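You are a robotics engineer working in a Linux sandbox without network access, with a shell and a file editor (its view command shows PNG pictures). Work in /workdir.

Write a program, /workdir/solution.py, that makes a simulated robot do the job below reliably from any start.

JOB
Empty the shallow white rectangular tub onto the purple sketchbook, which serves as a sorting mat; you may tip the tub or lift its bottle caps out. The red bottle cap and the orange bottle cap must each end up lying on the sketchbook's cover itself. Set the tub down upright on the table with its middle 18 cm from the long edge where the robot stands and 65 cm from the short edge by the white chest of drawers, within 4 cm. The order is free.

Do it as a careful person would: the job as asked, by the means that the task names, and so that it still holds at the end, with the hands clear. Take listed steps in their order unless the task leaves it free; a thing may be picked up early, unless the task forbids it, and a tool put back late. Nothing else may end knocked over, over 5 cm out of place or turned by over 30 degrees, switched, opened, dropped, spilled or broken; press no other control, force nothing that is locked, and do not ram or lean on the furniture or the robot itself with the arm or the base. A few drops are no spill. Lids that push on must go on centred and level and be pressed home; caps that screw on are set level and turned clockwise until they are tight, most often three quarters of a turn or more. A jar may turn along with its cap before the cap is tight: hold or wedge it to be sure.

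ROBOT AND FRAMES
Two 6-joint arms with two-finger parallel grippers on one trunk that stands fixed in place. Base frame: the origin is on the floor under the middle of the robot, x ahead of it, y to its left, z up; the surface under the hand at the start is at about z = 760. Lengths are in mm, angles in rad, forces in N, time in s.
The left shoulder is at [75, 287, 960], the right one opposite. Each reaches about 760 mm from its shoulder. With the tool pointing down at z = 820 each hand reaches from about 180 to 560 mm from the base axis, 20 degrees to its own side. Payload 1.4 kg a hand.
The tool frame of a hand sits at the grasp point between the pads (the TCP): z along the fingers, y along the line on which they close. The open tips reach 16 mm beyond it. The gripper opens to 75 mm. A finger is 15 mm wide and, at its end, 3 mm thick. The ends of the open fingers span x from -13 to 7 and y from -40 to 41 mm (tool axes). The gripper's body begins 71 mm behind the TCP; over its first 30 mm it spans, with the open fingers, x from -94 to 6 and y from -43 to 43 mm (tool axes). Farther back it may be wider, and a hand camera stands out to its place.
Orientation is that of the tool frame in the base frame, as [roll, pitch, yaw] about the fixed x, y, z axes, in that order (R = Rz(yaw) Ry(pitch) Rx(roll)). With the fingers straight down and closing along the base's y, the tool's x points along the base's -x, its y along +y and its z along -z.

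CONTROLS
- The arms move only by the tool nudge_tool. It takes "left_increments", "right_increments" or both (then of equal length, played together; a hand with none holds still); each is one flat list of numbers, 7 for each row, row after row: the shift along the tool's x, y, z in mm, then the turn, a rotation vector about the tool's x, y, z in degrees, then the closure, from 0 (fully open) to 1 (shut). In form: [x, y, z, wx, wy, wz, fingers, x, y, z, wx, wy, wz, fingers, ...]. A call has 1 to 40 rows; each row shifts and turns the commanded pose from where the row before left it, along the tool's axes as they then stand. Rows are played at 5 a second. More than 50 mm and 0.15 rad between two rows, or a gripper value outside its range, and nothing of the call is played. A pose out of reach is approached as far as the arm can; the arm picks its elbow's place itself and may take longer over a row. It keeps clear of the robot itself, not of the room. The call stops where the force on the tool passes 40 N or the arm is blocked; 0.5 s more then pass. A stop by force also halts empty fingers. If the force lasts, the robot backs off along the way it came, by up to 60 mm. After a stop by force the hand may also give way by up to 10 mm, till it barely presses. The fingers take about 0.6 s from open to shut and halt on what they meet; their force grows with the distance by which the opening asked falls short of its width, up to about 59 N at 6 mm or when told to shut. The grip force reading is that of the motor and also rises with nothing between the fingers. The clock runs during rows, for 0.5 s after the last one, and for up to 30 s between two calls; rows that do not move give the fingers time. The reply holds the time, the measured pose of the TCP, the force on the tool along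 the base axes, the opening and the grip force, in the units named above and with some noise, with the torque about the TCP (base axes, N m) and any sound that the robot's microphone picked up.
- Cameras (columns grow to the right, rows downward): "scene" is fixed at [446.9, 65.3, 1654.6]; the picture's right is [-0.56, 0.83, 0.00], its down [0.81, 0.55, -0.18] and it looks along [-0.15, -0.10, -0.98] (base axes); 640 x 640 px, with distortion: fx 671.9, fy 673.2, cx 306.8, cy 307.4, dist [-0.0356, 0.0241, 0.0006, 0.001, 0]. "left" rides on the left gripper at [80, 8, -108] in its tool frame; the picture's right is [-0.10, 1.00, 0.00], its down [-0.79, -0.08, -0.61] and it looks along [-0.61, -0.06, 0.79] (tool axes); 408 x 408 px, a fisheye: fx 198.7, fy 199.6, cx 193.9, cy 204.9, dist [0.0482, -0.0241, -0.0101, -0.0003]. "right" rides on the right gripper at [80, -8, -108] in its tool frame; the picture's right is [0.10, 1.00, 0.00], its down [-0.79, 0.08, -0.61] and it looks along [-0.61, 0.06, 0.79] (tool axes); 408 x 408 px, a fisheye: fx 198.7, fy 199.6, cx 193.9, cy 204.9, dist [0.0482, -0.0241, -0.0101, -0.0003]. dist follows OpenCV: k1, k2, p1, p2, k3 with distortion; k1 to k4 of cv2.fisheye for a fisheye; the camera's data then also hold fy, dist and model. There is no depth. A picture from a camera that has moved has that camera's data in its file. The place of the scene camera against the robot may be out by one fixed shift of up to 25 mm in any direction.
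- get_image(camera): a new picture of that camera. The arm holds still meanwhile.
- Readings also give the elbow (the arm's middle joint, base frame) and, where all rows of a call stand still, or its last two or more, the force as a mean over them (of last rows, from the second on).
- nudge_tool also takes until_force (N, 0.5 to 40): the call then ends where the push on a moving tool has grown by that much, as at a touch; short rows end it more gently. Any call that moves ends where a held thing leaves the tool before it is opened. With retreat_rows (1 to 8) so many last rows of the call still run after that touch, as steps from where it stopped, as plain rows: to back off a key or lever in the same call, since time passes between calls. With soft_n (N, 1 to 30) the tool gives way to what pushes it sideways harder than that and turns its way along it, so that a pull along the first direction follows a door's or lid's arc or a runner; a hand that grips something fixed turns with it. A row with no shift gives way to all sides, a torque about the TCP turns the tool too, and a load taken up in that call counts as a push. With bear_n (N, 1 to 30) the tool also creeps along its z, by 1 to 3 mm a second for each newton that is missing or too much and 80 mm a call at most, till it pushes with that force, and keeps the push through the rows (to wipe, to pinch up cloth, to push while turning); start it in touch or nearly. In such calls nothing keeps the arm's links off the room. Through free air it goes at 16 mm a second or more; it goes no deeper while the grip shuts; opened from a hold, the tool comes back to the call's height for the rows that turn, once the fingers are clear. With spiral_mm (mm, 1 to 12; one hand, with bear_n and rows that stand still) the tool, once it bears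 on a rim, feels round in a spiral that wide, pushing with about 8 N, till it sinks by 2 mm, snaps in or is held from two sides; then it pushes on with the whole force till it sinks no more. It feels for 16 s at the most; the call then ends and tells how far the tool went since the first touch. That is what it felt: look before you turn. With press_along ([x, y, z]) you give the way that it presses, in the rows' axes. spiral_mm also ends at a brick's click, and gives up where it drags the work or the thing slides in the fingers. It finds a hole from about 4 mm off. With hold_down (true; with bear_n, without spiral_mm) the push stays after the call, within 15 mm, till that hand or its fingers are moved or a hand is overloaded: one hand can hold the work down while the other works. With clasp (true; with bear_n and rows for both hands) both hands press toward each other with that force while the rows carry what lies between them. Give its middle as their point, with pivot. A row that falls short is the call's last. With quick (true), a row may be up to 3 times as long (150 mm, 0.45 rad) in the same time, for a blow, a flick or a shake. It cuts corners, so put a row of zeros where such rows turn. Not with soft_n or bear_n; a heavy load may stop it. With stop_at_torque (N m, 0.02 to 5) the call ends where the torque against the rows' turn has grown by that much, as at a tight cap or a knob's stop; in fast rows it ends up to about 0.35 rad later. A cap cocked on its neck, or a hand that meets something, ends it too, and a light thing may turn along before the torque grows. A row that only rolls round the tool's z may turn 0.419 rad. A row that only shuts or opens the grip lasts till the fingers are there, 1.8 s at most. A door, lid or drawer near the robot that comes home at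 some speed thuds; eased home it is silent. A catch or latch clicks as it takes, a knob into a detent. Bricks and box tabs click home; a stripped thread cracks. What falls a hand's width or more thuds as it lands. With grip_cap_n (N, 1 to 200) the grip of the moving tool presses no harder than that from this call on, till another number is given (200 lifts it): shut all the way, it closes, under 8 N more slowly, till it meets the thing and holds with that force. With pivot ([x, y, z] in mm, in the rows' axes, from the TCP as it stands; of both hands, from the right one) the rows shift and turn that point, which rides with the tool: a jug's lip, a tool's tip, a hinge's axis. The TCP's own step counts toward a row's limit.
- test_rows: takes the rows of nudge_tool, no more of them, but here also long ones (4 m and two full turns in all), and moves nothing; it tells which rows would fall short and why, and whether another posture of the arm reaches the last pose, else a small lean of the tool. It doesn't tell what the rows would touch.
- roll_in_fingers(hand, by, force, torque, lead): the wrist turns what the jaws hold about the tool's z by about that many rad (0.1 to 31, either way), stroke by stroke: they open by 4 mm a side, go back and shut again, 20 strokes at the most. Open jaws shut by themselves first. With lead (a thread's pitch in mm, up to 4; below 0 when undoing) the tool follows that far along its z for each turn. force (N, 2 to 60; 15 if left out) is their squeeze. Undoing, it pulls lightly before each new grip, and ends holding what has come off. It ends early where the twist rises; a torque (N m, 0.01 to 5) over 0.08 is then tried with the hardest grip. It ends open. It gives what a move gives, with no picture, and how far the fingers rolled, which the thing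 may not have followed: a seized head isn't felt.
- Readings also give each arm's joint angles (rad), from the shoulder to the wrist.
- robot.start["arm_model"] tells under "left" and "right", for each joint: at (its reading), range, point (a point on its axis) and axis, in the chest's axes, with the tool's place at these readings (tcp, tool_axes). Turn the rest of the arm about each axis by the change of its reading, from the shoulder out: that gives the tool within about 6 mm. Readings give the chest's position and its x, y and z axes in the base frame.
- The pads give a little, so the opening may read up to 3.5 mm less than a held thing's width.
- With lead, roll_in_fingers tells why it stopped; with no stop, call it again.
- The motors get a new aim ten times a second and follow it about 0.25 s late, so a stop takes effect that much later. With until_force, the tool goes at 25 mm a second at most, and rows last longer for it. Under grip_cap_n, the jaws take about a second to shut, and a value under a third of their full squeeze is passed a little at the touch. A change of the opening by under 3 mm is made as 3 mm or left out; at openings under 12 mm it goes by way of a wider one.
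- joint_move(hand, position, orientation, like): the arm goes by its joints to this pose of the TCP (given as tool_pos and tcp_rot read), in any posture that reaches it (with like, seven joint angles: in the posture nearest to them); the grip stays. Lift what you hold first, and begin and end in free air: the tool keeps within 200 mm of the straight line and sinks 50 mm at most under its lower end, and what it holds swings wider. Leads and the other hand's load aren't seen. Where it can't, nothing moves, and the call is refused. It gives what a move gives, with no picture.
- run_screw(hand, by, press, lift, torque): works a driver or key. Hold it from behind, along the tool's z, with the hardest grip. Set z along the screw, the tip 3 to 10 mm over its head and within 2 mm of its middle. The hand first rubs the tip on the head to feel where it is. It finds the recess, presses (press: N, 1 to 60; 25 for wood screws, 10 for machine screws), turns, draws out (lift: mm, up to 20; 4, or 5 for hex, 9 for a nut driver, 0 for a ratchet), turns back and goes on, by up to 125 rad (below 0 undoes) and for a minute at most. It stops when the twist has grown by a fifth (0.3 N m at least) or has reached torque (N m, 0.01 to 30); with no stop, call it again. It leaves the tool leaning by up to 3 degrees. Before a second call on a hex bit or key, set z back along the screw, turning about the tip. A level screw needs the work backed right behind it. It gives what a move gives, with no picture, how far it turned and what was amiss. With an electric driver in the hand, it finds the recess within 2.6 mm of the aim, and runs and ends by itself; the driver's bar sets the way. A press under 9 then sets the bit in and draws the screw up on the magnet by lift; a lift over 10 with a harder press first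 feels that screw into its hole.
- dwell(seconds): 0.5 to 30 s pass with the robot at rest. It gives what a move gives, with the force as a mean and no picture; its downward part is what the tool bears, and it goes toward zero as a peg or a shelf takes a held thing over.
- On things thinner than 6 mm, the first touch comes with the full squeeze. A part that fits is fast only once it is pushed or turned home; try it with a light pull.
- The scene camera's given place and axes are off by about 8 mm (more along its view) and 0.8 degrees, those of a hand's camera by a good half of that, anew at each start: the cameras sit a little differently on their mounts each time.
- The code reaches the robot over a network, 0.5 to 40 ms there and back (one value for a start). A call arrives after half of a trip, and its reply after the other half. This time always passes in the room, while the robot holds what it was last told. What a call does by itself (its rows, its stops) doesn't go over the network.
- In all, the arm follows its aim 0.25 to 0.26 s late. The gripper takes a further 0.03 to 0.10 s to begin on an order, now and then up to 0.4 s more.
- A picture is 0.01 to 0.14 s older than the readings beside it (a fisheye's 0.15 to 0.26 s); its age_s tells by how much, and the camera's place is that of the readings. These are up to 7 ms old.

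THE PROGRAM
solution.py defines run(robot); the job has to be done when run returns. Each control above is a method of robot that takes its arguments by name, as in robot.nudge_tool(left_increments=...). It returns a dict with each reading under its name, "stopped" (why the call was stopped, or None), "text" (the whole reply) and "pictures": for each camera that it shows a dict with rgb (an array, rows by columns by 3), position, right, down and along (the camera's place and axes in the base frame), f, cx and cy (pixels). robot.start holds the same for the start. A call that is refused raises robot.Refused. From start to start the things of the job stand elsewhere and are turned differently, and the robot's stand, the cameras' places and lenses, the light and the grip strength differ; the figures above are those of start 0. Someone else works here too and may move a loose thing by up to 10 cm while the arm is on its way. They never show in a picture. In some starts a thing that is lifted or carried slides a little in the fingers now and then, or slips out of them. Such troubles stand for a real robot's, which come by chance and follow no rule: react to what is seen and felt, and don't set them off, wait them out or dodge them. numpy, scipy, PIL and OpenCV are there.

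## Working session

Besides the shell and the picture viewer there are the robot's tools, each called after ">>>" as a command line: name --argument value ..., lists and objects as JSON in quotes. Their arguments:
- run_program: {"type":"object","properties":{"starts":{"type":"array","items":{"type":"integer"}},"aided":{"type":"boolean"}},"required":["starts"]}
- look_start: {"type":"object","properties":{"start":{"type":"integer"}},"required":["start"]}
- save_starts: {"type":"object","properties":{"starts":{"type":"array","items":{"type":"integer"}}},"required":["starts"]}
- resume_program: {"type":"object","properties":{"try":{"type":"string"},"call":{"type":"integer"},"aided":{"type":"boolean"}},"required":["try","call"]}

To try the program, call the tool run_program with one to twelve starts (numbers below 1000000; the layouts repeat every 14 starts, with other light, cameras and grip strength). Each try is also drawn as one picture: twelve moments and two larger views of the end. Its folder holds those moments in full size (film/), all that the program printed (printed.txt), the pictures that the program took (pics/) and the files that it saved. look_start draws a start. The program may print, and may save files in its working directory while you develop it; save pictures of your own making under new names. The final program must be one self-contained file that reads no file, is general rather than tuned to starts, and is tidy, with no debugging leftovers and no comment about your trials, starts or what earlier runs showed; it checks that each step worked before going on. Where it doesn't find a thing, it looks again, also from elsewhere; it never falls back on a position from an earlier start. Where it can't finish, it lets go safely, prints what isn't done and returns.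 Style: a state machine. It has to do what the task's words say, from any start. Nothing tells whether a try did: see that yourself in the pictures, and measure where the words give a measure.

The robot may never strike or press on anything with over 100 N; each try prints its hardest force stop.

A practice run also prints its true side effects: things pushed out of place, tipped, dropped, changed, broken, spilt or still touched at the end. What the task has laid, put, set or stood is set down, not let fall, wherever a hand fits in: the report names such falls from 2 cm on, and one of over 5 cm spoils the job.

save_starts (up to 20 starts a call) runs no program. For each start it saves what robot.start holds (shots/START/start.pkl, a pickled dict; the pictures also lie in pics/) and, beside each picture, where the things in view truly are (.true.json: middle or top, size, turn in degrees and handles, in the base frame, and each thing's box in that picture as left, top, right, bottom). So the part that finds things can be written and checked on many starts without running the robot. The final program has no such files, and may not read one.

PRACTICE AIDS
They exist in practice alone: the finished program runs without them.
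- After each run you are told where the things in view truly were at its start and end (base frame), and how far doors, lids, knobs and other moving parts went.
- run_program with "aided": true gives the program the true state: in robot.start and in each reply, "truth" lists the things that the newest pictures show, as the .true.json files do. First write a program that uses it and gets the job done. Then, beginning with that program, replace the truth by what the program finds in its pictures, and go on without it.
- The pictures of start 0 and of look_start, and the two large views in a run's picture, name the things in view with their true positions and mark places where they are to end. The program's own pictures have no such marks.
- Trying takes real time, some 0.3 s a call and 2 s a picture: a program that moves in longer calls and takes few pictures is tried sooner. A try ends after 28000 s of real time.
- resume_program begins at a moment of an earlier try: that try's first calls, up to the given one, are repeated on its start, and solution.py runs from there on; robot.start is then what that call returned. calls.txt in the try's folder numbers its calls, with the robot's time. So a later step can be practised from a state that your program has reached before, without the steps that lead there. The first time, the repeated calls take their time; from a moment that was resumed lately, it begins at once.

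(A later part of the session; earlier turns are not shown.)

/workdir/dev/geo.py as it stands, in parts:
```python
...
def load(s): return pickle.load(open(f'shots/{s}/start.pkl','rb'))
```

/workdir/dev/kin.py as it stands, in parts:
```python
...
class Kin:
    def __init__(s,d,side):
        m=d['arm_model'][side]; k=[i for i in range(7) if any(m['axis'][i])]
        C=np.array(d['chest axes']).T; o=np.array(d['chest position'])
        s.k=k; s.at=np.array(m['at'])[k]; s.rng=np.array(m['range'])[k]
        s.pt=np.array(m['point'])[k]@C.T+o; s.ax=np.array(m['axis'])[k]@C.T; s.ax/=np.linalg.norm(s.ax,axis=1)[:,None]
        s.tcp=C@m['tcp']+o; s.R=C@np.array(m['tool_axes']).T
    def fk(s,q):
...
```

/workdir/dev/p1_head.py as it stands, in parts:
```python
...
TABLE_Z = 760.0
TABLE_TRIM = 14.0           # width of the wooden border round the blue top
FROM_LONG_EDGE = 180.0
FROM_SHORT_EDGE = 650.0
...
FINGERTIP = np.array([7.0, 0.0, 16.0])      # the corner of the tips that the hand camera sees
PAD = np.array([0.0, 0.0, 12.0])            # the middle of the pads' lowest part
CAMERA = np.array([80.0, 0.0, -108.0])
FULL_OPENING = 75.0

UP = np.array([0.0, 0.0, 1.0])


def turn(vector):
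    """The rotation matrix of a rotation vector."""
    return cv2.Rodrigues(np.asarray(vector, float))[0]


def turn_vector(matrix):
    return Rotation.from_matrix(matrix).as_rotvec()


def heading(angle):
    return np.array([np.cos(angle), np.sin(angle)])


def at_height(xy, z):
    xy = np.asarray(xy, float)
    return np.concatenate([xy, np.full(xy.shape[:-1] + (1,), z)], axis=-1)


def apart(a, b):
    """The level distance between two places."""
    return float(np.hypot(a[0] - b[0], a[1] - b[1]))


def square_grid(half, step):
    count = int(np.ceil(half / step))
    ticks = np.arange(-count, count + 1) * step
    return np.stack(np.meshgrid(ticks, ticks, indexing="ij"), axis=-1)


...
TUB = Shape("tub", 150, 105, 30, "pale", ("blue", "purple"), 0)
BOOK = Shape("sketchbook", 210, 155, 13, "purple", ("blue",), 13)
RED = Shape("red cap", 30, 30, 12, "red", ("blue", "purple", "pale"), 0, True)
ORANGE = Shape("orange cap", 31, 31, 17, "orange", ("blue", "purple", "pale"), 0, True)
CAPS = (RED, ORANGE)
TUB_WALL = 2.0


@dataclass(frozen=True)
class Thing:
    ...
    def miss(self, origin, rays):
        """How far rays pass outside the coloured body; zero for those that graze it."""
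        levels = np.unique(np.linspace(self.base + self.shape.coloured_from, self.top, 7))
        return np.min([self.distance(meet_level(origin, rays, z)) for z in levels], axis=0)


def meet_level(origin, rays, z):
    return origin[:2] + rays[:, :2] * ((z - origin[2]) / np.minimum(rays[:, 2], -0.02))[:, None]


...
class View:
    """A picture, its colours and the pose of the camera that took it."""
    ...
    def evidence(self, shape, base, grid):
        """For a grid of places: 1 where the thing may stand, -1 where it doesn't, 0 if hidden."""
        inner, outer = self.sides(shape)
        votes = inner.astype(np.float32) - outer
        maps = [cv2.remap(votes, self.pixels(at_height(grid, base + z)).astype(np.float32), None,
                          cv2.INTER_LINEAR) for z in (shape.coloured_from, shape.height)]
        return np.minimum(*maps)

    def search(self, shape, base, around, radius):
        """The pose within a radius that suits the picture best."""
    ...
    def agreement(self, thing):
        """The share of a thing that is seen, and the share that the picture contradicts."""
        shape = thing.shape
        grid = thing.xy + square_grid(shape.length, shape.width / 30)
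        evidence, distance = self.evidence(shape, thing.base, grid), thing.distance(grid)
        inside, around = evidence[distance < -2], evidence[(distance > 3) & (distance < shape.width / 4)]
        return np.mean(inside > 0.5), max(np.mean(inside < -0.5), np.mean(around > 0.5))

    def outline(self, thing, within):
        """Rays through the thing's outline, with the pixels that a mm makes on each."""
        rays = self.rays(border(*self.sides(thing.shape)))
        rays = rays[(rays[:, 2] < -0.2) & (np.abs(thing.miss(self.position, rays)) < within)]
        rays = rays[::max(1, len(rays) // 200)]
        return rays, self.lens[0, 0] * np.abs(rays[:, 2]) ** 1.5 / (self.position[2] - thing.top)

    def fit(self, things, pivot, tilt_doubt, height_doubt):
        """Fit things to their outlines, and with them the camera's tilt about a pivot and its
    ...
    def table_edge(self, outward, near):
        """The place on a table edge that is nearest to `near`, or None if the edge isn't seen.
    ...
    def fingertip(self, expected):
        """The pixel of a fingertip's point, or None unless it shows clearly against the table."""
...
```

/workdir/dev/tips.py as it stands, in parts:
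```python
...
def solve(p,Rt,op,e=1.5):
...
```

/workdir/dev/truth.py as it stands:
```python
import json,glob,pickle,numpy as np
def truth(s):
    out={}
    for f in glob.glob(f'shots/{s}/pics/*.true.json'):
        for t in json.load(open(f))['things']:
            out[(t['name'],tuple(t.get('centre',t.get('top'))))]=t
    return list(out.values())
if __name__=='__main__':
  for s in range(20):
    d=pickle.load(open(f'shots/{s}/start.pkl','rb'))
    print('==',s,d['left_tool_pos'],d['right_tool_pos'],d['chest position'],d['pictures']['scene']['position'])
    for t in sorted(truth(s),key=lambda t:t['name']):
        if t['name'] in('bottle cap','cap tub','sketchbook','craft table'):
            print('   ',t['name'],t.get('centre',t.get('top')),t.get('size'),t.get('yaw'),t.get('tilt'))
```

View /workdir/dev/m0.png

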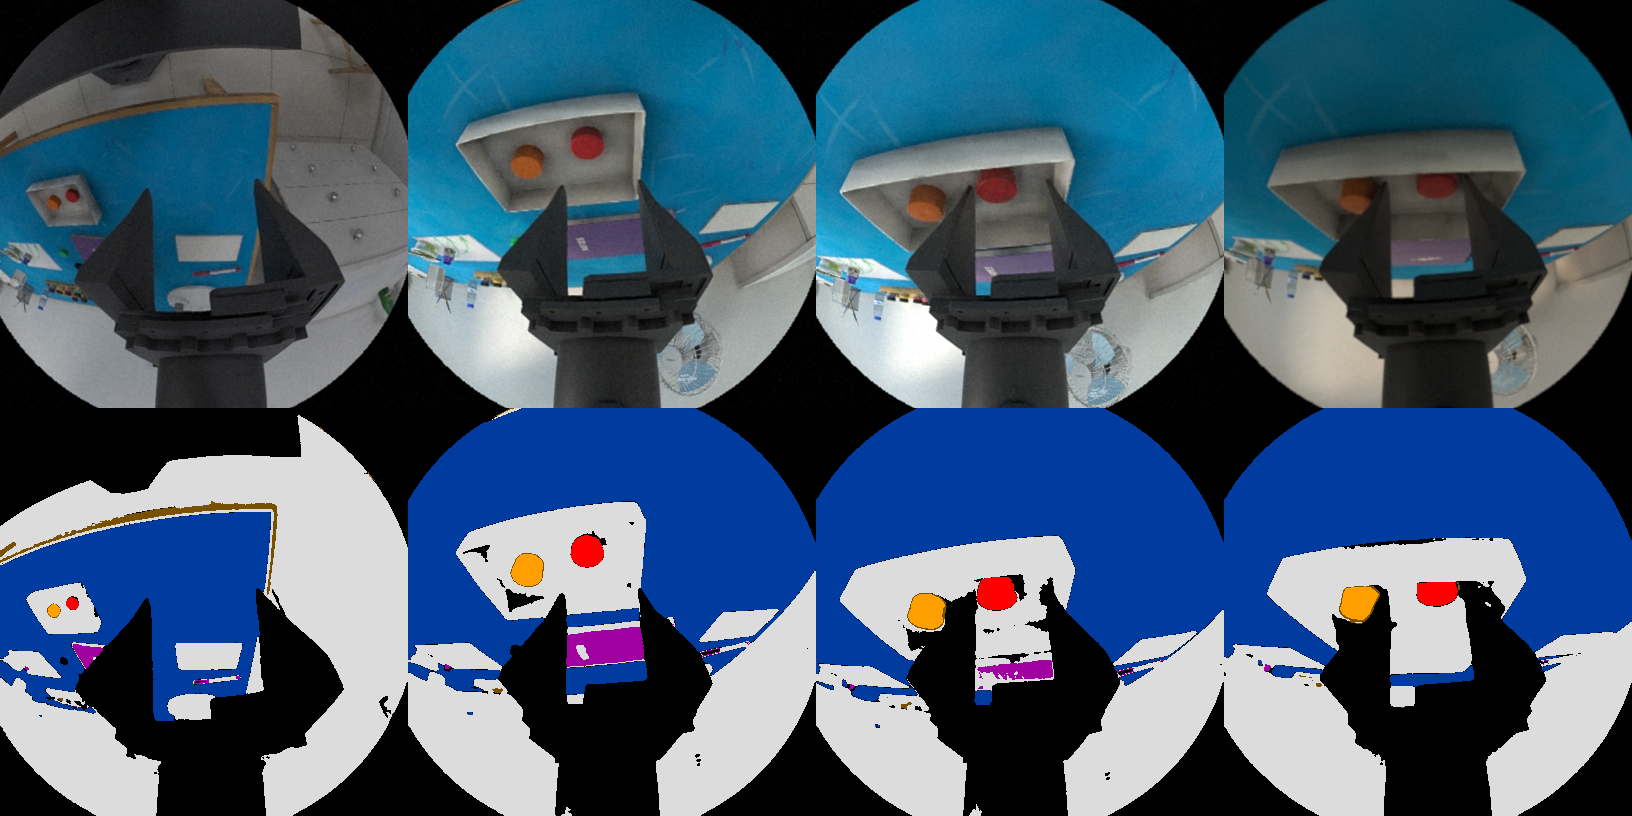

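```bash
cd /workdir; python3 - <<'E'
s=open('dev/p1_head.py').read()
s=s.replace("TABLE_TRIM = 14.0 ","TABLE_TRIM = 12.0 ")
s=s.replace('"purple", ("blue",), 13)','"purple", ("blue", "pale"), 13)')
s=s.replace('''        return np.minimum(*maps)
''','''        steep = np.linalg.norm(grid - self.position[:2], axis=-1) < (self.position[2] - base) / GRAZING
        return np.minimum(*maps) * steep
''')
s=s.replace('''UP = np.array([0.0, 0.0, 1.0])
''','''UP = np.array([0.0, 0.0, 1.0])
GRAZING = 0.36              # slope of a line of sight below which colours and places mislead
''')
s=s.replace('''        rays = rays[(rays[:, 2] < -0.2) & (np.abs(thing.miss(self.position, rays)) < within)]
''','''        rays = rays[(rays[:, 2] < -GRAZING) & (np.abs(thing.miss(self.position, rays)) < within)]
        if thing.shape.is_round:        # a wall of the tub may hide the near side
            reach = np.linalg.norm(meet_level(self.position, rays, thing.top) - self.position[:2], axis=1)
            rays = rays[reach > apart(thing.xy, self.position) - thing.shape.width / 6]
''')
open('dev/p1_head.py','w').write(s)
E
cat > dev/p2_tail.py <<'E'


# ---------------------------------------------------------------------------- the arms

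class Setback(Exception):
    """A step didn't work out."""


def tool_rotation(yaw, lean):
    """Fingers down, leaning forward by `lean`, with `yaw` as the forward direction."""
    return turn([0, 0, yaw]) @ turn([0, -lean, 0]) @ np.diag([-1.0, 1.0, -1.0])


def hand_points(opening):
    """Points on the fingers and under the camera, in tool axes."""
    fingers = [(x, side * (opening / 2 + y), FINGERTIP[2] - up)
               for up in range(0, 45, 7)
               for x in np.linspace(FINGERTIP[0], -4 - 1.05 * up, 5)
               for y in (0, 3 + 0.2 * up) for side in (-1, 1)]
    return np.vstack([fingers, CAMERA + np.array([[18, -20, 8], [18, 20, 8]])])


class Chain:
    """An arm's joints, to tell which poses it reaches with room to spare."""

    def __init__(self, start, side):
        model = start["arm_model"][side]
        chest, origin = np.array(start["chest axes"]).T, np.array(start["chest position"])
        used = [i for i, axis in enumerate(model["axis"]) if any(axis)]
        self.at = np.array(model["at"])[used]
        self.low, self.high = (np.array(model["range"])[used] + [0.1, -0.1]).T
        self.low[2] = 0.55              # the elbow stays bent
        self.points = np.array(model["point"])[used] @ chest.T + origin
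        self.axes = np.array(model["axis"])[used] @ chest.T
        self.position = chest @ model["tcp"] + origin
        self.rotation = chest @ np.array(model["tool_axes"]).T

    def bearing(self, xy):
        return np.arctan2(xy[1] - self.points[0, 1], xy[0] - self.points[0, 0])

    def reaches(self, position, rotation):
        if min(position[0], (position + rotation @ CAMERA)[0]) < CLEAR_OF_TRUNK:
            return False
        angles = self.at.copy()
        for _ in range(25):
            spin, offset, axes, points = np.eye(3), np.zeros(3), [], []
            for point, axis, change in zip(self.points, self.axes, angles - self.at):
                axes.append(spin @ axis)
                points.append(spin @ point + offset)
                spin = spin @ turn(axis * change)
                offset = points[-1] - spin @ point
            tcp = spin @ self.position + offset
            error = np.r_[position - tcp, 200 * turn_vector(rotation @ (spin @ self.rotation).T)]
            if np.linalg.norm(error) < 1:
                return True
            jacobian = np.vstack([np.cross(axes, tcp - np.array(points)).T, 200 * np.array(axes).T])
            step = np.linalg.solve(jacobian.T @ jacobian + 100 * np.eye(6), jacobian.T @ error)
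            angles = np.clip(angles + step / max(1, np.abs(step).max() / 0.5), self.low, self.high)
        return False


class Arm:
    """One arm. Its poses are the motors' readings, corrected by the tilt and the height that
    its camera last showed."""

    def __init__(self, robot, side):
        self.robot, self.side = robot, side
        self.outward = 1 if side == "left" else -1
        self.chain = Chain(robot.start, side)
        self.tilt, self.rise = np.eye(3), 0.0
        self.camera_offset = np.zeros(3)
        self.closure = 0.0
        self.read(robot.start)
        self.aim_here()

    def read(self, reply):
        self.read_position = np.array(reply[f"{self.side}_tool_pos"], float)
        self.read_rotation = Rotation.from_euler("xyz", reply[f"{self.side}_tcp_rot"]).as_matrix()
        self.opening = reply[f"{self.side}_opening"]

    def aim_here(self):
        self.aim_position, self.aim_rotation = self.read_position, self.read_rotation

    @property
    def position(self):
        return self.read_position + self.rise * UP

    @property
    def rotation(self):
        return self.tilt @ self.read_rotation

    @property
    def tip_height(self):
        return (self.position + self.rotation @ FINGERTIP)[2]

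    def play(self, rows, **options):
        for first in range(0, len(rows), 40):
            flat = [float(v) for row in rows[first:first + 40] for v in (*row, self.closure)]
            reply = self.robot.nudge_tool(**{f"{self.side}_increments": flat}, **options)
            self.read(reply)
            if reply["stopped"]:
                self.aim_here()
                raise Setback(reply["stopped"])

    def nudge(self, shift, spin=np.zeros(3), speed=SLOW):
        """Shift the aim (base axes) and turn it (tool axes), then come to rest."""
        count = int(max(1, np.ceil(np.linalg.norm(shift) * 0.2 / speed), np.ceil(np.linalg.norm(spin) / 0.1)))
        rows = []
        for _ in range(count):
            rows.append(np.r_[shift @ self.aim_rotation, np.degrees(spin)] / count)
            self.aim_rotation = self.aim_rotation @ turn(spin / count)
        self.aim_position = self.aim_position + shift
        self.play(rows + [np.zeros(6)])

    def move(self, position, rotation=None, speed=SLOW):
        wanted = self.aim_rotation if rotation is None else self.tilt.T @ rotation
        self.nudge(position - self.rise * UP - self.aim_position,
                   turn_vector(self.aim_rotation.T @ wanted), speed)
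        if np.linalg.norm(self.position - position) > 25:
            self.aim_here()
            raise Setback(f"the {self.side} hand fell short of {position.round()}")

    def settle(self, position, within=1.5):
        """Work off what friction leaves of the way to a place."""
        for _ in range(4):
            error = position - self.position
            lead = self.aim_position + error - (position - self.rise * UP)
            if np.linalg.norm(error) < within or np.linalg.norm(lead) > 16:
                return
            self.nudge(error)

    def lift(self, tip_height):
        """Go straight up until the fingertips are at least this high."""
        if self.tip_height < tip_height:
            goal = self.position + (tip_height - self.tip_height) * UP
            self.move(goal)
            self.settle(goal, within=3)

    def touch_down(self, drop):
        """Go down until the tool rests lightly on something that lies about `drop` below it.
        Returns how much farther than that it went."""
        expected = self.read_position[2] - drop
        self.nudge((expected - 4 - self.aim_position[2]) * UP, speed=GENTLE)
        while self.read_position[2] > expected - 20:
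            before = self.read_position[2]
            if before - self.aim_position[2] > 20:
                break
            self.nudge(-4 * UP, speed=GENTLE)
            if before - self.read_position[2] < 1.2 and self.read_position[2] - self.aim_position[2] > 10:
                break
        self.nudge(max(0.0, self.read_position[2] - self.aim_position[2] - 5) * UP)
        return expected - self.read_position[2]

    def open_to(self, opening):
        self.closure = 1 - min(opening, FULL_OPENING) / FULL_OPENING
        self.play([np.zeros(6)] * 2)

    def shut(self, force):
        self.closure = 1.0
        self.play([np.zeros(6)] * 4, grip_cap_n=force)

    def park(self, place=PARKING[0]):
        goal = np.array(place) * [1, self.outward, 1]
        if np.linalg.norm(self.position - goal) > 20:
            self.lift(TRAVEL_Z)
            self.move(goal, tool_rotation(0, 0), FAST)

    def view(self):
        view = View(self.robot.get_image(camera=self.side)["pictures"][self.side])
        view.position += self.read_rotation @ self.camera_offset
        view.shift(self.read_position, self.tilt, self.rise * UP)
        return view

    def calibrate(self):
        """Find where the camera sits from where it sees the open fingertips."""
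        view = self.view()
        tips = [self.position + self.rotation @ (FINGERTIP + [0, side * (self.opening / 2 + 2), 0])
                for side in (-1, 1)]
        pixels = [view.fingertip(view.pixels(tip)) for tip in tips]
        if any(pixel is None for pixel in pixels):
            return False
        across = np.array([np.eye(3) - np.outer(ray, ray) for ray in view.rays(pixels)])
        sides = np.concatenate([a @ (tip - view.position) for a, tip in zip(across, tips)])
        offset = np.linalg.lstsq(np.vstack(across), sides, rcond=None)[0]
        if np.abs(np.vstack(across) @ offset - sides).max() > 1.5 or np.linalg.norm(offset) > 25:
            return False
        self.camera_offset = self.camera_offset + offset @ self.rotation
        return True


# ---------------------------------------------------------------------------- the job

@dataclass(frozen=True)
class Hold:
    """A way to hold the hand at a place."""
    arm: Arm
    xy: np.ndarray
    yaw: float
    lean: float
    opening: float

    @property
    def rotation(self):
        return tool_rotation(self.yaw, self.lean)

    def position(self, tip_height):
        """The TCP's place with the pads over xy and the fingertips at this height."""
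        pad, tip = self.rotation @ PAD, self.rotation @ FINGERTIP
        return at_height(self.xy - pad[:2], tip_height - tip[2])

    def reachable(self):
        return all(self.arm.chain.reaches(self.position(z), self.rotation) for z in (TABLE_Z, HOVER_Z))

    def clearance(self, tip_height, things):
        """The least gap between the hand and these things, the tub being hollow."""
        points = self.position(tip_height) + hand_points(self.opening) @ self.rotation.T
        gaps = [ROOM]
        for thing in things:
            distance = thing.distance(points[points[:, 2] < thing.top + 4])
            within = thing.shape is TUB and thing.distance(self.xy) < 0
            gaps.extend(-distance - TUB_WALL if within else distance)
        return min(gaps)


def cheapest_reachable(costed_holds):
    return next((hold for _, hold in sorted(costed_holds, key=lambda pair: pair[0]) if hold.reachable()), None)


class State(Enum):
    CALIBRATE = auto()
    MEASURE_TABLE = auto()
    SURVEY = auto()
    APPROACH_CAP = auto()
    GRIP_CAP = auto()
    CARRY_CAP = auto()
    LAY_CAP = auto()
    APPROACH_TUB = auto()
    GRIP_TUB = auto()
    CARRY_TUB = auto()
    SET_TUB = auto()
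    LET_GO = auto()
    FINISH = auto()


class Job:
    """The state machine. Each state is the method of its name, which returns the next state or
    raises Setback; a setback leads through LET_GO to a new survey."""

    def __init__(self, robot):
        self.robot = robot
        self.left, self.right = self.arms = Arm(robot, "left"), Arm(robot, "right")
        self.things = {}                    # where each thing was last seen
        self.missing = {TUB, BOOK, *CAPS}   # what the last survey didn't find
        self.scene_shift = np.zeros(2)      # from the scene camera's places to the hands'
        self.scene_tub = None
        self.goal = None
        self.tries = {shape: 0 for shape in (TUB, *CAPS)}
        self.target = None                  # the shape that is being moved
        self.hold = None
        self.carried_at = None              # how far the held thing's foot is below the fingertips
        self.destination = None

    def run(self):
        state, setbacks = State.CALIBRATE, 0
        while state is not State.FINISH:
            try:
                state = getattr(self, state.name.lower())()
            except (Setback, self.robot.Refused) as trouble:
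                print(f"{state.name}: {trouble}")
                setbacks += 1
                stuck = state is State.LET_GO and setbacks > MAX_SETBACKS
                state = State.FINISH if stuck else State.LET_GO
                self.giving_up = setbacks > MAX_SETBACKS
        self.report()

    # -- finding things

    def floor_at(self, xy, things):
        """The height of what a cap would lie on at this place."""
        if TUB in things and things[TUB].distance(xy) < 0:
            return things[TUB].base + TUB_WALL
        if BOOK in things and things[BOOK].distance(xy) < 0:
            return things[BOOK].top
        return TABLE_Z

    def spot(self, view, shapes):
        """The rough poses of those of these things that a view shows."""
        found = {}
        for shape in shapes:
            known = {**self.things, **found}
            last = known.get(shape)
            if shape is TUB and last is None:
                last = next((known[cap] for cap in CAPS if cap in known), None)
                if last is None:
                    continue
            wide = last is None or (shape is not TUB and not view.fisheye)
            around, radius = (WORK_AREA, 500) if wide else (last.xy, 140)
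            base = self.floor_at(around, known) if shape.is_round else TABLE_Z
            thing = view.search(shape, base, around, radius)
            if shape.is_round and self.floor_at(thing.xy, known) != base:
                thing = view.search(shape, self.floor_at(thing.xy, known), thing.xy, 40)
            seen, contradicted = view.agreement(thing)
            if seen > LEAST_SEEN[shape] - 0.1 and contradicted < 0.35:
                found[shape] = thing
        return list(found.values())

    def measure(self, view, shapes, arm=None):
        """Measure those of these things that a view shows, and correct the arm that took it."""
        things = self.spot(view, shapes)
        pose = view.position, view.axes
        while things:
            view.position, view.axes = pose
            doubts = (0.06, 5.0) if arm else (1e-4, 0.01)
            fitted, tilt, rise = view.fit(things, arm.position if arm else view.position, *doubts)
            good = [seen > LEAST_SEEN[thing.shape] and contradicted < 0.2
                    for thing, (seen, contradicted) in zip(fitted, map(view.agreement, fitted))]
            if all(good):
                if arm:
                    arm.tilt, arm.rise = tilt @ arm.tilt, arm.rise + rise
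                found = {thing.shape: thing for thing in fitted}
                self.things.update(found)
                return found
            things = [thing for thing, ok in zip(things, good) if ok]
        return {}

    def look(self, arm, shapes):
        """Measure things with a hand's camera. The tub also ties the scene camera to the hands."""
        found = self.measure(arm.view(), shapes, arm)
        if TUB in found and self.scene_tub is not None:
            shift = self.scene_shift + found[TUB].xy - self.scene_tub
            if np.linalg.norm(shift) < 45:
                for shape in self.things.keys() - found.keys():
                    thing = self.things[shape]
                    self.things[shape] = replace(thing, xy=thing.xy + shift - self.scene_shift)
                self.scene_shift = shift
        self.scene_tub = None
        return found

    def look_from_above(self):
        view = View(self.robot.get_image(camera="scene")["pictures"]["scene"])
        view.position[:2] += self.scene_shift
        if TUB not in self.things:
            self.measure(view, CAPS)
        found = self.measure(view, (TUB, BOOK, *CAPS))
        self.scene_tub = found[TUB].xy if TUB in found else None
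        return found

    def others(self, shape):
        return [thing for thing in self.things.values() if thing.shape is not shape]

    def on_cover(self, shape):
        if self.missing & {shape, BOOK}:
            return False
        cap = self.things[shape]
        return (self.things[BOOK].distance(cap.xy) < -shape.width / 2 - 2
                and all(other.distance(cap.xy) > 8 for other in self.others(shape) if other.shape is not BOOK))

    def tub_error(self):
        return np.inf if TUB in self.missing or self.goal is None else apart(self.things[TUB].xy, self.goal)

    # -- planning

    def plan_laying(self, arm, lean, leans=()):
        """A hold over a free place well within the cover, if need be with one of `leans`."""
        book, options = self.things[BOOK], []
        obstacles = [thing for thing in self.others(self.target) if thing.shape is not BOOK]
        for xy in (book.xy + square_grid(BOOK.length / 2, 16) @ book.axes).reshape(-1, 2):
            margin = -book.distance(xy)
            if margin < 24 or any(thing.distance(xy) < 32 for thing in obstacles):
                continue
            for new_lean in {lean, *leans}:
                hold = Hold(arm, xy, arm.chain.bearing(xy), new_lean, self.target.width + RELEASE_GAP)
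                clearance = hold.clearance(book.top, obstacles)
                if clearance > 5:
                    options.append((0.2 * apart(xy, arm.chain.points[0]) - min(margin, 44) - clearance
                                    + 150 * abs(new_lean - lean), hold))
        return cheapest_reachable(options)

    def plan_relay(self, arm, lean):
        """A hold over a free place on the table from which the other arm can take the cap."""
        options = []
        for xy in (self.goal + [-20, 120] + square_grid(100, 25)).reshape(-1, 2):
            room = min(thing.distance(xy) for thing in self.others(self.target))
            if room > 50 and abs(xy[0] - self.goal[0]) < 70:
                options.append((abs(xy[1]) - min(room, 80),
                                Hold(arm, xy, arm.chain.bearing(xy), lean, self.target.width + RELEASE_GAP)))
        return cheapest_reachable(options)

    def plan_cap_grip(self):
        cap, options = self.things[self.target], []
        obstacles = [thing for thing in self.others(self.target) if thing.top > cap.base]
        for arm, lean in product(self.arms, LEANS):
            laying = self.plan_laying(arm, lean)
            margin = -self.things[BOOK].distance(laying.xy) if laying else 0
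            cost = 30 * abs(lean - BEST_LEAN) - 0.8 * min(margin, 40) + (60 if arm is self.right and not laying else 0)
            for yaw, gap in product(np.radians(np.arange(-120, 121, 10)), (24, 12)):
                hold = Hold(arm, cap.xy, yaw, lean, cap.shape.width + gap)
                clearance = hold.clearance(cap.base, obstacles)
                if clearance > -2:
                    options.append((cost + 8 * abs(yaw - arm.chain.bearing(cap.xy)) - 4 * clearance - gap, hold))
        return cheapest_reachable(options)

    def wall_hold(self, arm, wall, yaw, lean):
        """A hold on the middle of the wall that faces the direction `wall`, nearest to `yaw`."""
        tub = self.things[TUB]
        quarter = round((wall - tub.yaw) / (np.pi / 2))
        facing = tub.yaw + quarter * np.pi / 2
        half = (TUB.width if quarter % 2 else TUB.length) / 2 - TUB_WALL / 2
        along = facing + np.pi / 2
        along += np.pi * round((yaw - along) / np.pi)
        return Hold(arm, tub.xy + half * heading(facing), along, lean, PINCH_OPENING)

    def plan_tub_grip(self):
        """A hold on a wall and where it can take the tub: to the goal, or else halfway."""
        tub = self.things[TUB]
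        for share in (1.0, 0.5):
            way, options = share * (self.goal - tub.xy), []
            for arm, quarter, aside, lean in product(self.arms, range(4), (-0.8, 0.8), LEANS):
                bearing = arm.chain.bearing(tub.xy)
                hold = self.wall_hold(arm, tub.yaw + quarter * np.pi / 2, bearing + aside, lean)
                there = replace(hold, xy=hold.xy + way)
                clearance = min(h.clearance(PINCH_Z, self.others(TUB)) for h in (hold, there))
                if clearance > 2 and there.reachable():
                    options.append((30 * abs(lean - BEST_LEAN) + 8 * abs(hold.yaw - bearing) - 2 * clearance
                                    + 0.1 * apart(hold.xy, tub.xy) + 0.05 * apart(there.xy, arm.chain.points[0]), hold))
            hold = cheapest_reachable(options)
            if hold:
                return hold, tub.xy + way
        return None, None

    def plan_tub_way(self, start):
        """The places by which the tub's middle goes: straight, or round the sketchbook."""
        tub, end = self.things[TUB], self.destination
        body = (square_grid(1, 0.25).reshape(-1, 2) * [TUB.length / 2, TUB.width / 2]) @ tub.axes

        def room(via):
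            places = np.vstack([np.linspace(start, via, 10), np.linspace(via, end, 10)])[:, None] + body
            return min(ROOM, *(thing.distance(places).min() for thing in self.others(TUB)))

        nearer = min(start[0], end[0])
        vias = [(start + end) / 2, np.array([start[0], end[1]]), np.array([end[0], start[1]]),
                np.array([nearer - 25, (start[1] + end[1]) / 2])]
        return max(vias, key=lambda via: round(room(via) / 3)), end

    # -- the states

    def calibrate(self):
        for arm in self.arms:
            arm.open_to(FULL_OPENING)
            for x, y in CALIBRATION_PLACES:
                arm.move(np.array([x, y * arm.outward, TRAVEL_Z + 20]), tool_rotation(0, 0), FAST)
                if arm.calibrate():
                    break
            else:
                raise Setback(f"the {arm.side} camera doesn't show its fingertips")
        return State.MEASURE_TABLE

    def find_edge(self, arm, outward):
        """A place on the table edge facing `outward`, and the view; measured from close by."""
        for _ in range(6):
            view = arm.view()
            place = view.table_edge(outward, arm.position[:2])
            if place is None:
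                xy = arm.position[:2] + 70 * heading(outward)
            else:
                xy = place - 25 * heading(outward)
            xy[0] = max(xy[0], CLEAR_OF_TRUNK + CAMERA[0] + 10)
            if place is not None and apart(xy, arm.position) < 25:
                return place
            arm.move(at_height(xy, TRAVEL_Z + 5), tool_rotation(0, 0), FAST)
        raise Setback("an edge of the table isn't to be seen")

    def measure_table(self):
        short = self.find_edge(self.left, np.pi / 2)
        corner = self.find_edge(self.left, np.pi)
        self.right.move(at_height([self.right.position[0], short[1] - FROM_SHORT_EDGE], TRAVEL_Z + 5), speed=FAST)
        long = self.find_edge(self.right, np.pi)
        along = (corner - long) / apart(corner, long)
        inward = np.array([along[1], -along[0]])
        self.goal = long + FROM_LONG_EDGE * inward + ((short - long) @ along - FROM_SHORT_EDGE) * along
        print(f"the tub's place is at {self.goal.round()}")
        return State.SURVEY

    def survey(self):
        self.missing = {TUB, BOOK, *CAPS}
        for place in PARKING:
            for arm in self.arms:
                arm.park(place)
            self.missing -= self.look_from_above().keys()
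            if not self.missing:
                break
        for arm, place in product(self.arms, LOOKOUTS):
            if self.missing:
                arm.park(place)
                self.missing -= self.look(arm, (TUB, BOOK, *CAPS)).keys()
                arm.park()
        for shape in CAPS:
            if not (self.missing & {shape, BOOK} or self.on_cover(shape)) and self.begin(shape):
                return State.APPROACH_CAP
        if TUB not in self.missing and self.tub_error() > 22 and self.begin(TUB):
            return State.APPROACH_TUB
        return State.FINISH

    def begin(self, shape):
        self.target, self.hold = shape, None
        self.tries[shape] += 1
        return self.tries[shape] <= MAX_TRIES

    def hover(self, hold):
        """Bring a hand over a hold, the other one being out of the way."""
        if hold is None:
            raise Setback(f"no hand can take the {self.target.name} where it is")
        if self.hold is not None and self.hold.arm is not hold.arm:
            self.hold.arm.park()
        self.hold = hold
        hold.arm.move(hold.position(HOVER_Z), hold.rotation, FAST)
        if abs(hold.arm.opening - hold.opening) > 3:
            hold.arm.open_to(hold.opening)
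        found = self.look(hold.arm, (TUB, BOOK, *CAPS))
        if self.target not in found:
            raise Setback(f"the {self.target.name} isn't under the hand")
        return found[self.target]

    def approach_cap(self):
        for _ in range(4):
            cap = self.hover(self.plan_cap_grip())
            hold = replace(self.hold, xy=cap.xy)
            obstacles = [thing for thing in self.others(cap.shape) if thing.top > cap.base]
            if apart(cap.xy, self.hold.xy) < 15 and hold.clearance(cap.base, obstacles) > -2 and hold.reachable():
                self.hold = hold
                return State.GRIP_CAP
        raise Setback(f"the hand doesn't get over the {self.target.name}")

    def cap_offset(self, arm):
        """Measure the cap between the open fingers; returns the way from the pads to it."""
        view, last = arm.view(), self.things[self.target]
        (cap,), _, _ = view.fit([last], arm.position, 1e-4, 0.01)
        if len(view.outline(cap, 2.0)[0]) < 20 or apart(cap.xy, last.xy) > 12:
            raise Setback(f"the {cap.shape.name} isn't between the fingers")
        self.things[cap.shape] = cap
        return cap.xy - (arm.position + arm.rotation @ PAD)[:2]

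    def grip_cap(self):
        hold, arm, cap = self.hold, self.hold.arm, self.things[self.target]
        arm.move(hold.position(HOVER_Z - 8), hold.rotation)
        arm.settle(hold.position(HOVER_Z - 12), within=3)
        arm.move(hold.position(cap.base + 5))
        for _ in range(3):
            offset = self.cap_offset(arm)
            if np.linalg.norm(offset) < 2:
                break
            arm.settle(arm.position + at_height(offset, 0.0))
        beyond = arm.touch_down(arm.tip_height - cap.base)
        print("touch", round(beyond, 1), "offset", self.cap_offset(arm).round(1))
        if beyond < -8:
            raise Setback(f"the fingers don't get down beside the {cap.shape.name}")
        arm.rise += cap.base - arm.tip_height
        arm.shut(CAP_GRIP)
        self.carried_at = 0.0
        self.check_cap_held()
        return State.CARRY_CAP

    def check_cap_held(self):
        if not self.target.width - 8 < self.hold.arm.opening < self.target.width + 4:
            raise Setback(f"the {self.target.name} isn't in the fingers")

    def carry_cap(self):
        arm, lean = self.hold.arm, self.hold.lean
        arm.lift(CARRY_Z)
        for _ in range(4):
            self.check_cap_held()
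            hold = self.plan_laying(arm, lean, LEANS)
            self.destination = BOOK if hold else None
            self.hold = hold = hold or self.plan_relay(arm, lean) or self.hold
            arm.move(hold.position(CARRY_Z), hold.rotation, CARRYING)
            if self.destination is None:
                return State.LAY_CAP
            found = self.look(arm, [shape for shape in (TUB, BOOK, *CAPS) if shape is not self.target])
            if BOOK not in found and BOOK not in self.look_from_above():
                continue
            under = (arm.position + arm.rotation @ PAD)[:2]
            book, = (thing for thing in self.others(self.target) if thing.shape is BOOK)
            if (BOOK in found and book.distance(under) < max(-32, self.planned_margin(hold))
                    and all(t.distance(under) > 26 for t in self.others(self.target) if t.shape is not BOOK)):
                return State.LAY_CAP
        raise Setback("no place on the cover is under the hand")

    def planned_margin(self, hold):
        return -22

    def lay_cap(self):
        arm = self.hold.arm
        self.check_cap_held()
        under = (arm.position + arm.rotation @ PAD)[:2]
        floor = self.floor_at(under, self.things)
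        beyond = arm.touch_down(arm.tip_height - floor)
        print("laid", self.target.name, under.round(), "touch", round(beyond, 1), "margin", -self.things[BOOK].distance(under).round())
        self.things[self.target] = Thing(self.target, under, base=floor)
        self.release(self.target.width + RELEASE_GAP)
        return State.SURVEY

    def release(self, opening):
        self.hold.arm.open_to(opening)
        self.carried_at = None
        self.hold.arm.lift(HOVER_Z)

    def approach_tub(self):
        for _ in range(4):
            planned, self.destination = self.plan_tub_grip()
            before = self.things[TUB]
            tub = self.hover(planned)
            if self.tub_error() < 12:
                return State.SURVEY
            wall = np.arctan2(*(planned.xy - before.xy)[::-1])
            hold = self.wall_hold(planned.arm, wall, planned.yaw, planned.lean)
            if apart(hold.xy, planned.xy) < 20 and abs(hold.yaw - planned.yaw) < 0.15 and hold.reachable():
                self.hold = hold
                return State.GRIP_TUB
        raise Setback("the hand doesn't get over the tub's wall")

    def grip_tub(self):
        hold, arm = self.hold, self.hold.arm
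        arm.move(hold.position(HOVER_Z - 8), hold.rotation)
        arm.settle(hold.position(HOVER_Z - 12), within=3)
        arm.move(hold.position(PINCH_Z))
        arm.settle(hold.position(PINCH_Z), within=2)
        if arm.tip_height > PINCH_Z + 6:
            raise Setback("the fingers don't get down beside the tub's wall")
        self.carried_at = arm.tip_height - TABLE_Z
        arm.shut(TUB_GRIP)
        print("pinch", arm.opening, round(self.carried_at, 1))
        if arm.opening > TUB_WALL + 4:
            raise Setback("the fingers don't shut on the tub's wall")
        self.tub_in_hand = (at_height(self.things[TUB].xy, TABLE_Z) - arm.position) @ arm.rotation
        return State.CARRY_TUB

    def measure_held_tub(self):
        """See how the tub sits in the fingers. Returns the TCP's pose at which it would stand
        flat on the table, with its middle where the returned tub has it."""
        arm = self.hold.arm
        view = arm.view()
        lifted = arm.tip_height - self.carried_at - TABLE_Z
        view.shift(arm.position, np.eye(3), -lifted * UP)
        pivot = arm.position - lifted * UP
        rough = view.search(TUB, TABLE_Z, (arm.position + arm.rotation @ self.tub_in_hand)[:2], 50)
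        (tub,), tilt, rise = view.fit([rough], pivot, 0.2, 20.0)
        seen, contradicted = view.agreement(tub)
        print("held", round(lifted, 1), np.degrees(turn_vector(tilt)).round(1), round(rise, 1), round(seen, 2), round(contradicted, 2), tub.xy.round())
        if seen < 0.2 or contradicted > 0.2 or rise > max(8.0, 0.6 * lifted):
            raise Setback("the tub didn't come along")
        self.things[TUB] = tub
        return pivot + rise * UP, tilt @ arm.rotation

    def carry_tub(self):
        arm = self.hold.arm
        arm.lift(arm.tip_height + TUB_LIFT)
        standing, rotation = self.measure_held_tub()
        start = self.things[TUB].xy
        for xy in self.plan_tub_way(start):
            self.things[TUB] = replace(self.things[TUB], xy=xy)
            arm.move(standing + at_height(xy - start, TUB_LIFT), rotation, CARRYING)
        return State.SET_TUB

    def set_tub(self):
        arm = self.hold.arm
        standing, rotation = self.measure_held_tub()
        standing = standing + at_height(self.destination - self.things[TUB].xy, 0.0)
        arm.move(standing + 8 * UP, rotation)
        beyond = arm.touch_down(arm.position[2] - standing[2])
        self.things[TUB] = replace(self.things[TUB], xy=self.destination)
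        self.release(PINCH_OPENING)
        self.look(arm, (TUB,))
        print("set", round(beyond, 1), self.things[TUB].xy.round())
        return State.SURVEY

    def let_go(self):
        """Set down whatever a hand still holds, open it and take the hands away."""
        if self.carried_at is not None:
            arm = self.hold.arm
            floor = self.floor_at(arm.position[:2], self.things) if self.target.is_round else TABLE_Z
            drop, self.carried_at = arm.tip_height - self.carried_at - floor, None
            if self.target is TUB or arm.opening > 8:
                arm.touch_down(drop)
        for arm in self.arms:
            if arm.closure == 1:
                arm.open_to(arm.opening + (PINCH_OPENING if self.target is TUB else RELEASE_GAP))
            arm.park()
        if self.giving_up:
            return State.FINISH
        return State.CALIBRATE if self.goal is None else State.SURVEY

    def report(self):
        undone = [f"the {shape.name} isn't seen lying on the sketchbook" for shape in CAPS if not self.on_cover(shape)]
        if self.tub_error() > 40:
            undone.append("the tub isn't seen at its place")
        print("NOT DONE: " + "; ".join(undone) if undone else
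              f"done: both caps lie on the sketchbook, the tub stands {self.tub_error():.0f} mm from its place")


def run(robot):
    Job(robot).run()
E
python3 - <<'E'
h=open('/workdir/dev/p1_head.py').read()
h=h.replace('''UP = np.array''','''# Heights of the fingertips.
HOVER_Z = TABLE_Z + 58
TRAVEL_Z = TABLE_Z + 55
CARRY_Z = TABLE_Z + 42      # a cap just clears the tub's rim
PINCH_Z = TABLE_Z + 10
TUB_LIFT = 20.0

# Speeds (mm/s), grips (N) and gaps.
FAST, CARRYING, SLOW, GENTLE = 170.0, 80.0, 60.0, 30.0
CAP_GRIP, TUB_GRIP = 14.0, 22.0
PINCH_OPENING = 34.0
RELEASE_GAP = 16.0
ROOM = 12.0                 # a gap that is wide enough
CLEAR_OF_TRUNK = 170.0      # the least x for a hand or its camera
LEANS = tuple(np.radians([0, 8, 15, 22, 29, 35]))
BEST_LEAN = np.radians(15)

# Places for the left hand; the right one's are mirrored.
PARKING = ((260, 340, 950), (240, 450, 980))
LOOKOUTS = ((300, 150, 960), (430, 170, 960), (400, 330, 960))
CALIBRATION_PLACES = ((320, 330), (370, 290), (320, 250), (380, 370))
WORK_AREA = np.array([480.0, 0.0])

MAX_TRIES = 6
MAX_SETBACKS = 16

UP = np.array''',1).replace('''TUB_WALL = 2.0
''','''TUB_WALL = 2.0
LEAST_SEEN = {TUB: 0.35, BOOK: 0.35, RED: 0.65, ORANGE: 0.65}
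''')
open('/workdir/solution.py','w').write(h+open('/workdir/dev/p2_tail.py').read())
E
cat > dev/t3.py <<'E'
import sys,time,pickle; sys.path.insert(0,'.'); sys.path.insert(0,'dev')
import solution as S, numpy as np
from truth import truth
class Fake:
    def __init__(s,d): s.start=d
    def get_image(s,camera): return s.start
np.set_printoptions(precision=0,suppress=True,linewidth=200)
for n in map(int,sys.argv[1:]):
    d=pickle.load(open(f'shots/{n}/start.pkl','rb')); J=S.Job(Fake(d)); t0=time.time(); f=J.look_from_above(); t1=time.time()
    if len(f)<4: print(n,'missing',[k.name for k in f]); continue
    J.goal=J.things[S.TUB].xy+[30,-230]; J.missing=set(); J.target=S.RED
    h=J.plan_cap_grip(); t2=time.time(); l=J.plan_laying(h.arm,h.lean,S.LEANS); t3=time.time(); g,dst=J.plan_tub_grip(); t4=time.time()
    D=lambda h:(h.arm.side[0],h.xy,round(np.degrees(h.yaw)),round(np.degrees(h.lean)),h.opening)
    print(n,*D(h),'|',*D(l),round(-J.things[S.BOOK].distance(l.xy)),'|',*D(g),'| t %.1f %.1f %.1f %.1f'%(t1-t0,t2-t1,t3-t2,t4-t3))
E
python3 dev/t3.py 0 1 2 3 4 5 6 7 8 9 10 11 12 13
```

```text
0 l [390.  59.] 0 22 42 | l [574. 123.] -19 22 46.0 45 | r [348.  28.] 90 15 34.0 | t 0.7 2.2 0.1 0.4
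1 l [312.  67.] -40 15 42 | l [505. 163.] -17 15 46.0 46 | r [269.  37.] 91 15 34.0 | t 0.7 1.4 0.1 0.4
2 l [314. 151.] 0 15 42 | l [478. 171.] -17 15 46.0 46 | r [271. 120.] 90 15 34.0 | t 0.8 1.5 0.1 0.3
3 l [357. 172.] 0 15 42 | l [542. 235.] -8 15 46.0 46 | r [315. 141.] 90 15 34.0 | t 0.8 2.3 0.1 0.3
4 l [367. 162.] -10 15 42 | l [535. 241.] -7 15 46.0 46 | r [324. 133.] 90 15 34.0 | t 0.7 2.3 0.1 0.3
5 l [429. 113.] 0 15 42 | l [579. 155.] -16 15 46.0 46 | r [388.  82.] 90 15 34.0 | t 0.8 2.6 0.1 0.4
6 l [356. 110.] -50 8 42 | l [511. 153.] -18 8 46.0 45 | r [314.  77.] 90 15 34.0 | t 0.8 1.4 0.1 0.3
7 l [440. 166.] -10 22 42 | l [600. 226.] -8 22 46.0 46 | r [400. 137.] 90 22 34.0 | t 0.8 3.1 0.1 0.4
8 l [419.  59.] 0 15 42 | l [551.  83.] -24 15 46.0 41 | r [376.  27.] 89 15 34.0 | t 0.8 2.1 0.1 0.3
9 l [416. 123.] -30 15 42 | l [538. 137.] -19 15 46.0 41 | r [375.  94.] 90 15 34.0 | t 0.8 2.1 0.1 0.3
10 l [327.  96.] -40 15 42 | l [504. 155.] -18 15 46.0 46 | r [283.  66.] 90 15 34.0 | t 0.7 1.4 0.1 0.3
11 l [369.  91.] -40 15 42 | l [557. 159.] -16 15 46.0 46 | r [326.  61.] 90 15 34.0 | t 0.9 1.9 0.1 0.3
12 l [369.  63.] -50 15 42 | l [567. 154.] -16 15 46.0 46 | r [326.  31.] 91 15 34.0 | t 0.7 2.2 0.1 0.4
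13 l [348. 103.] -40 8 54 | l [529. 160.] -17 8 46.0 46 | r [307.  73.] 91 15 34.0 | t 0.7 1.5 0.1 0.3
```

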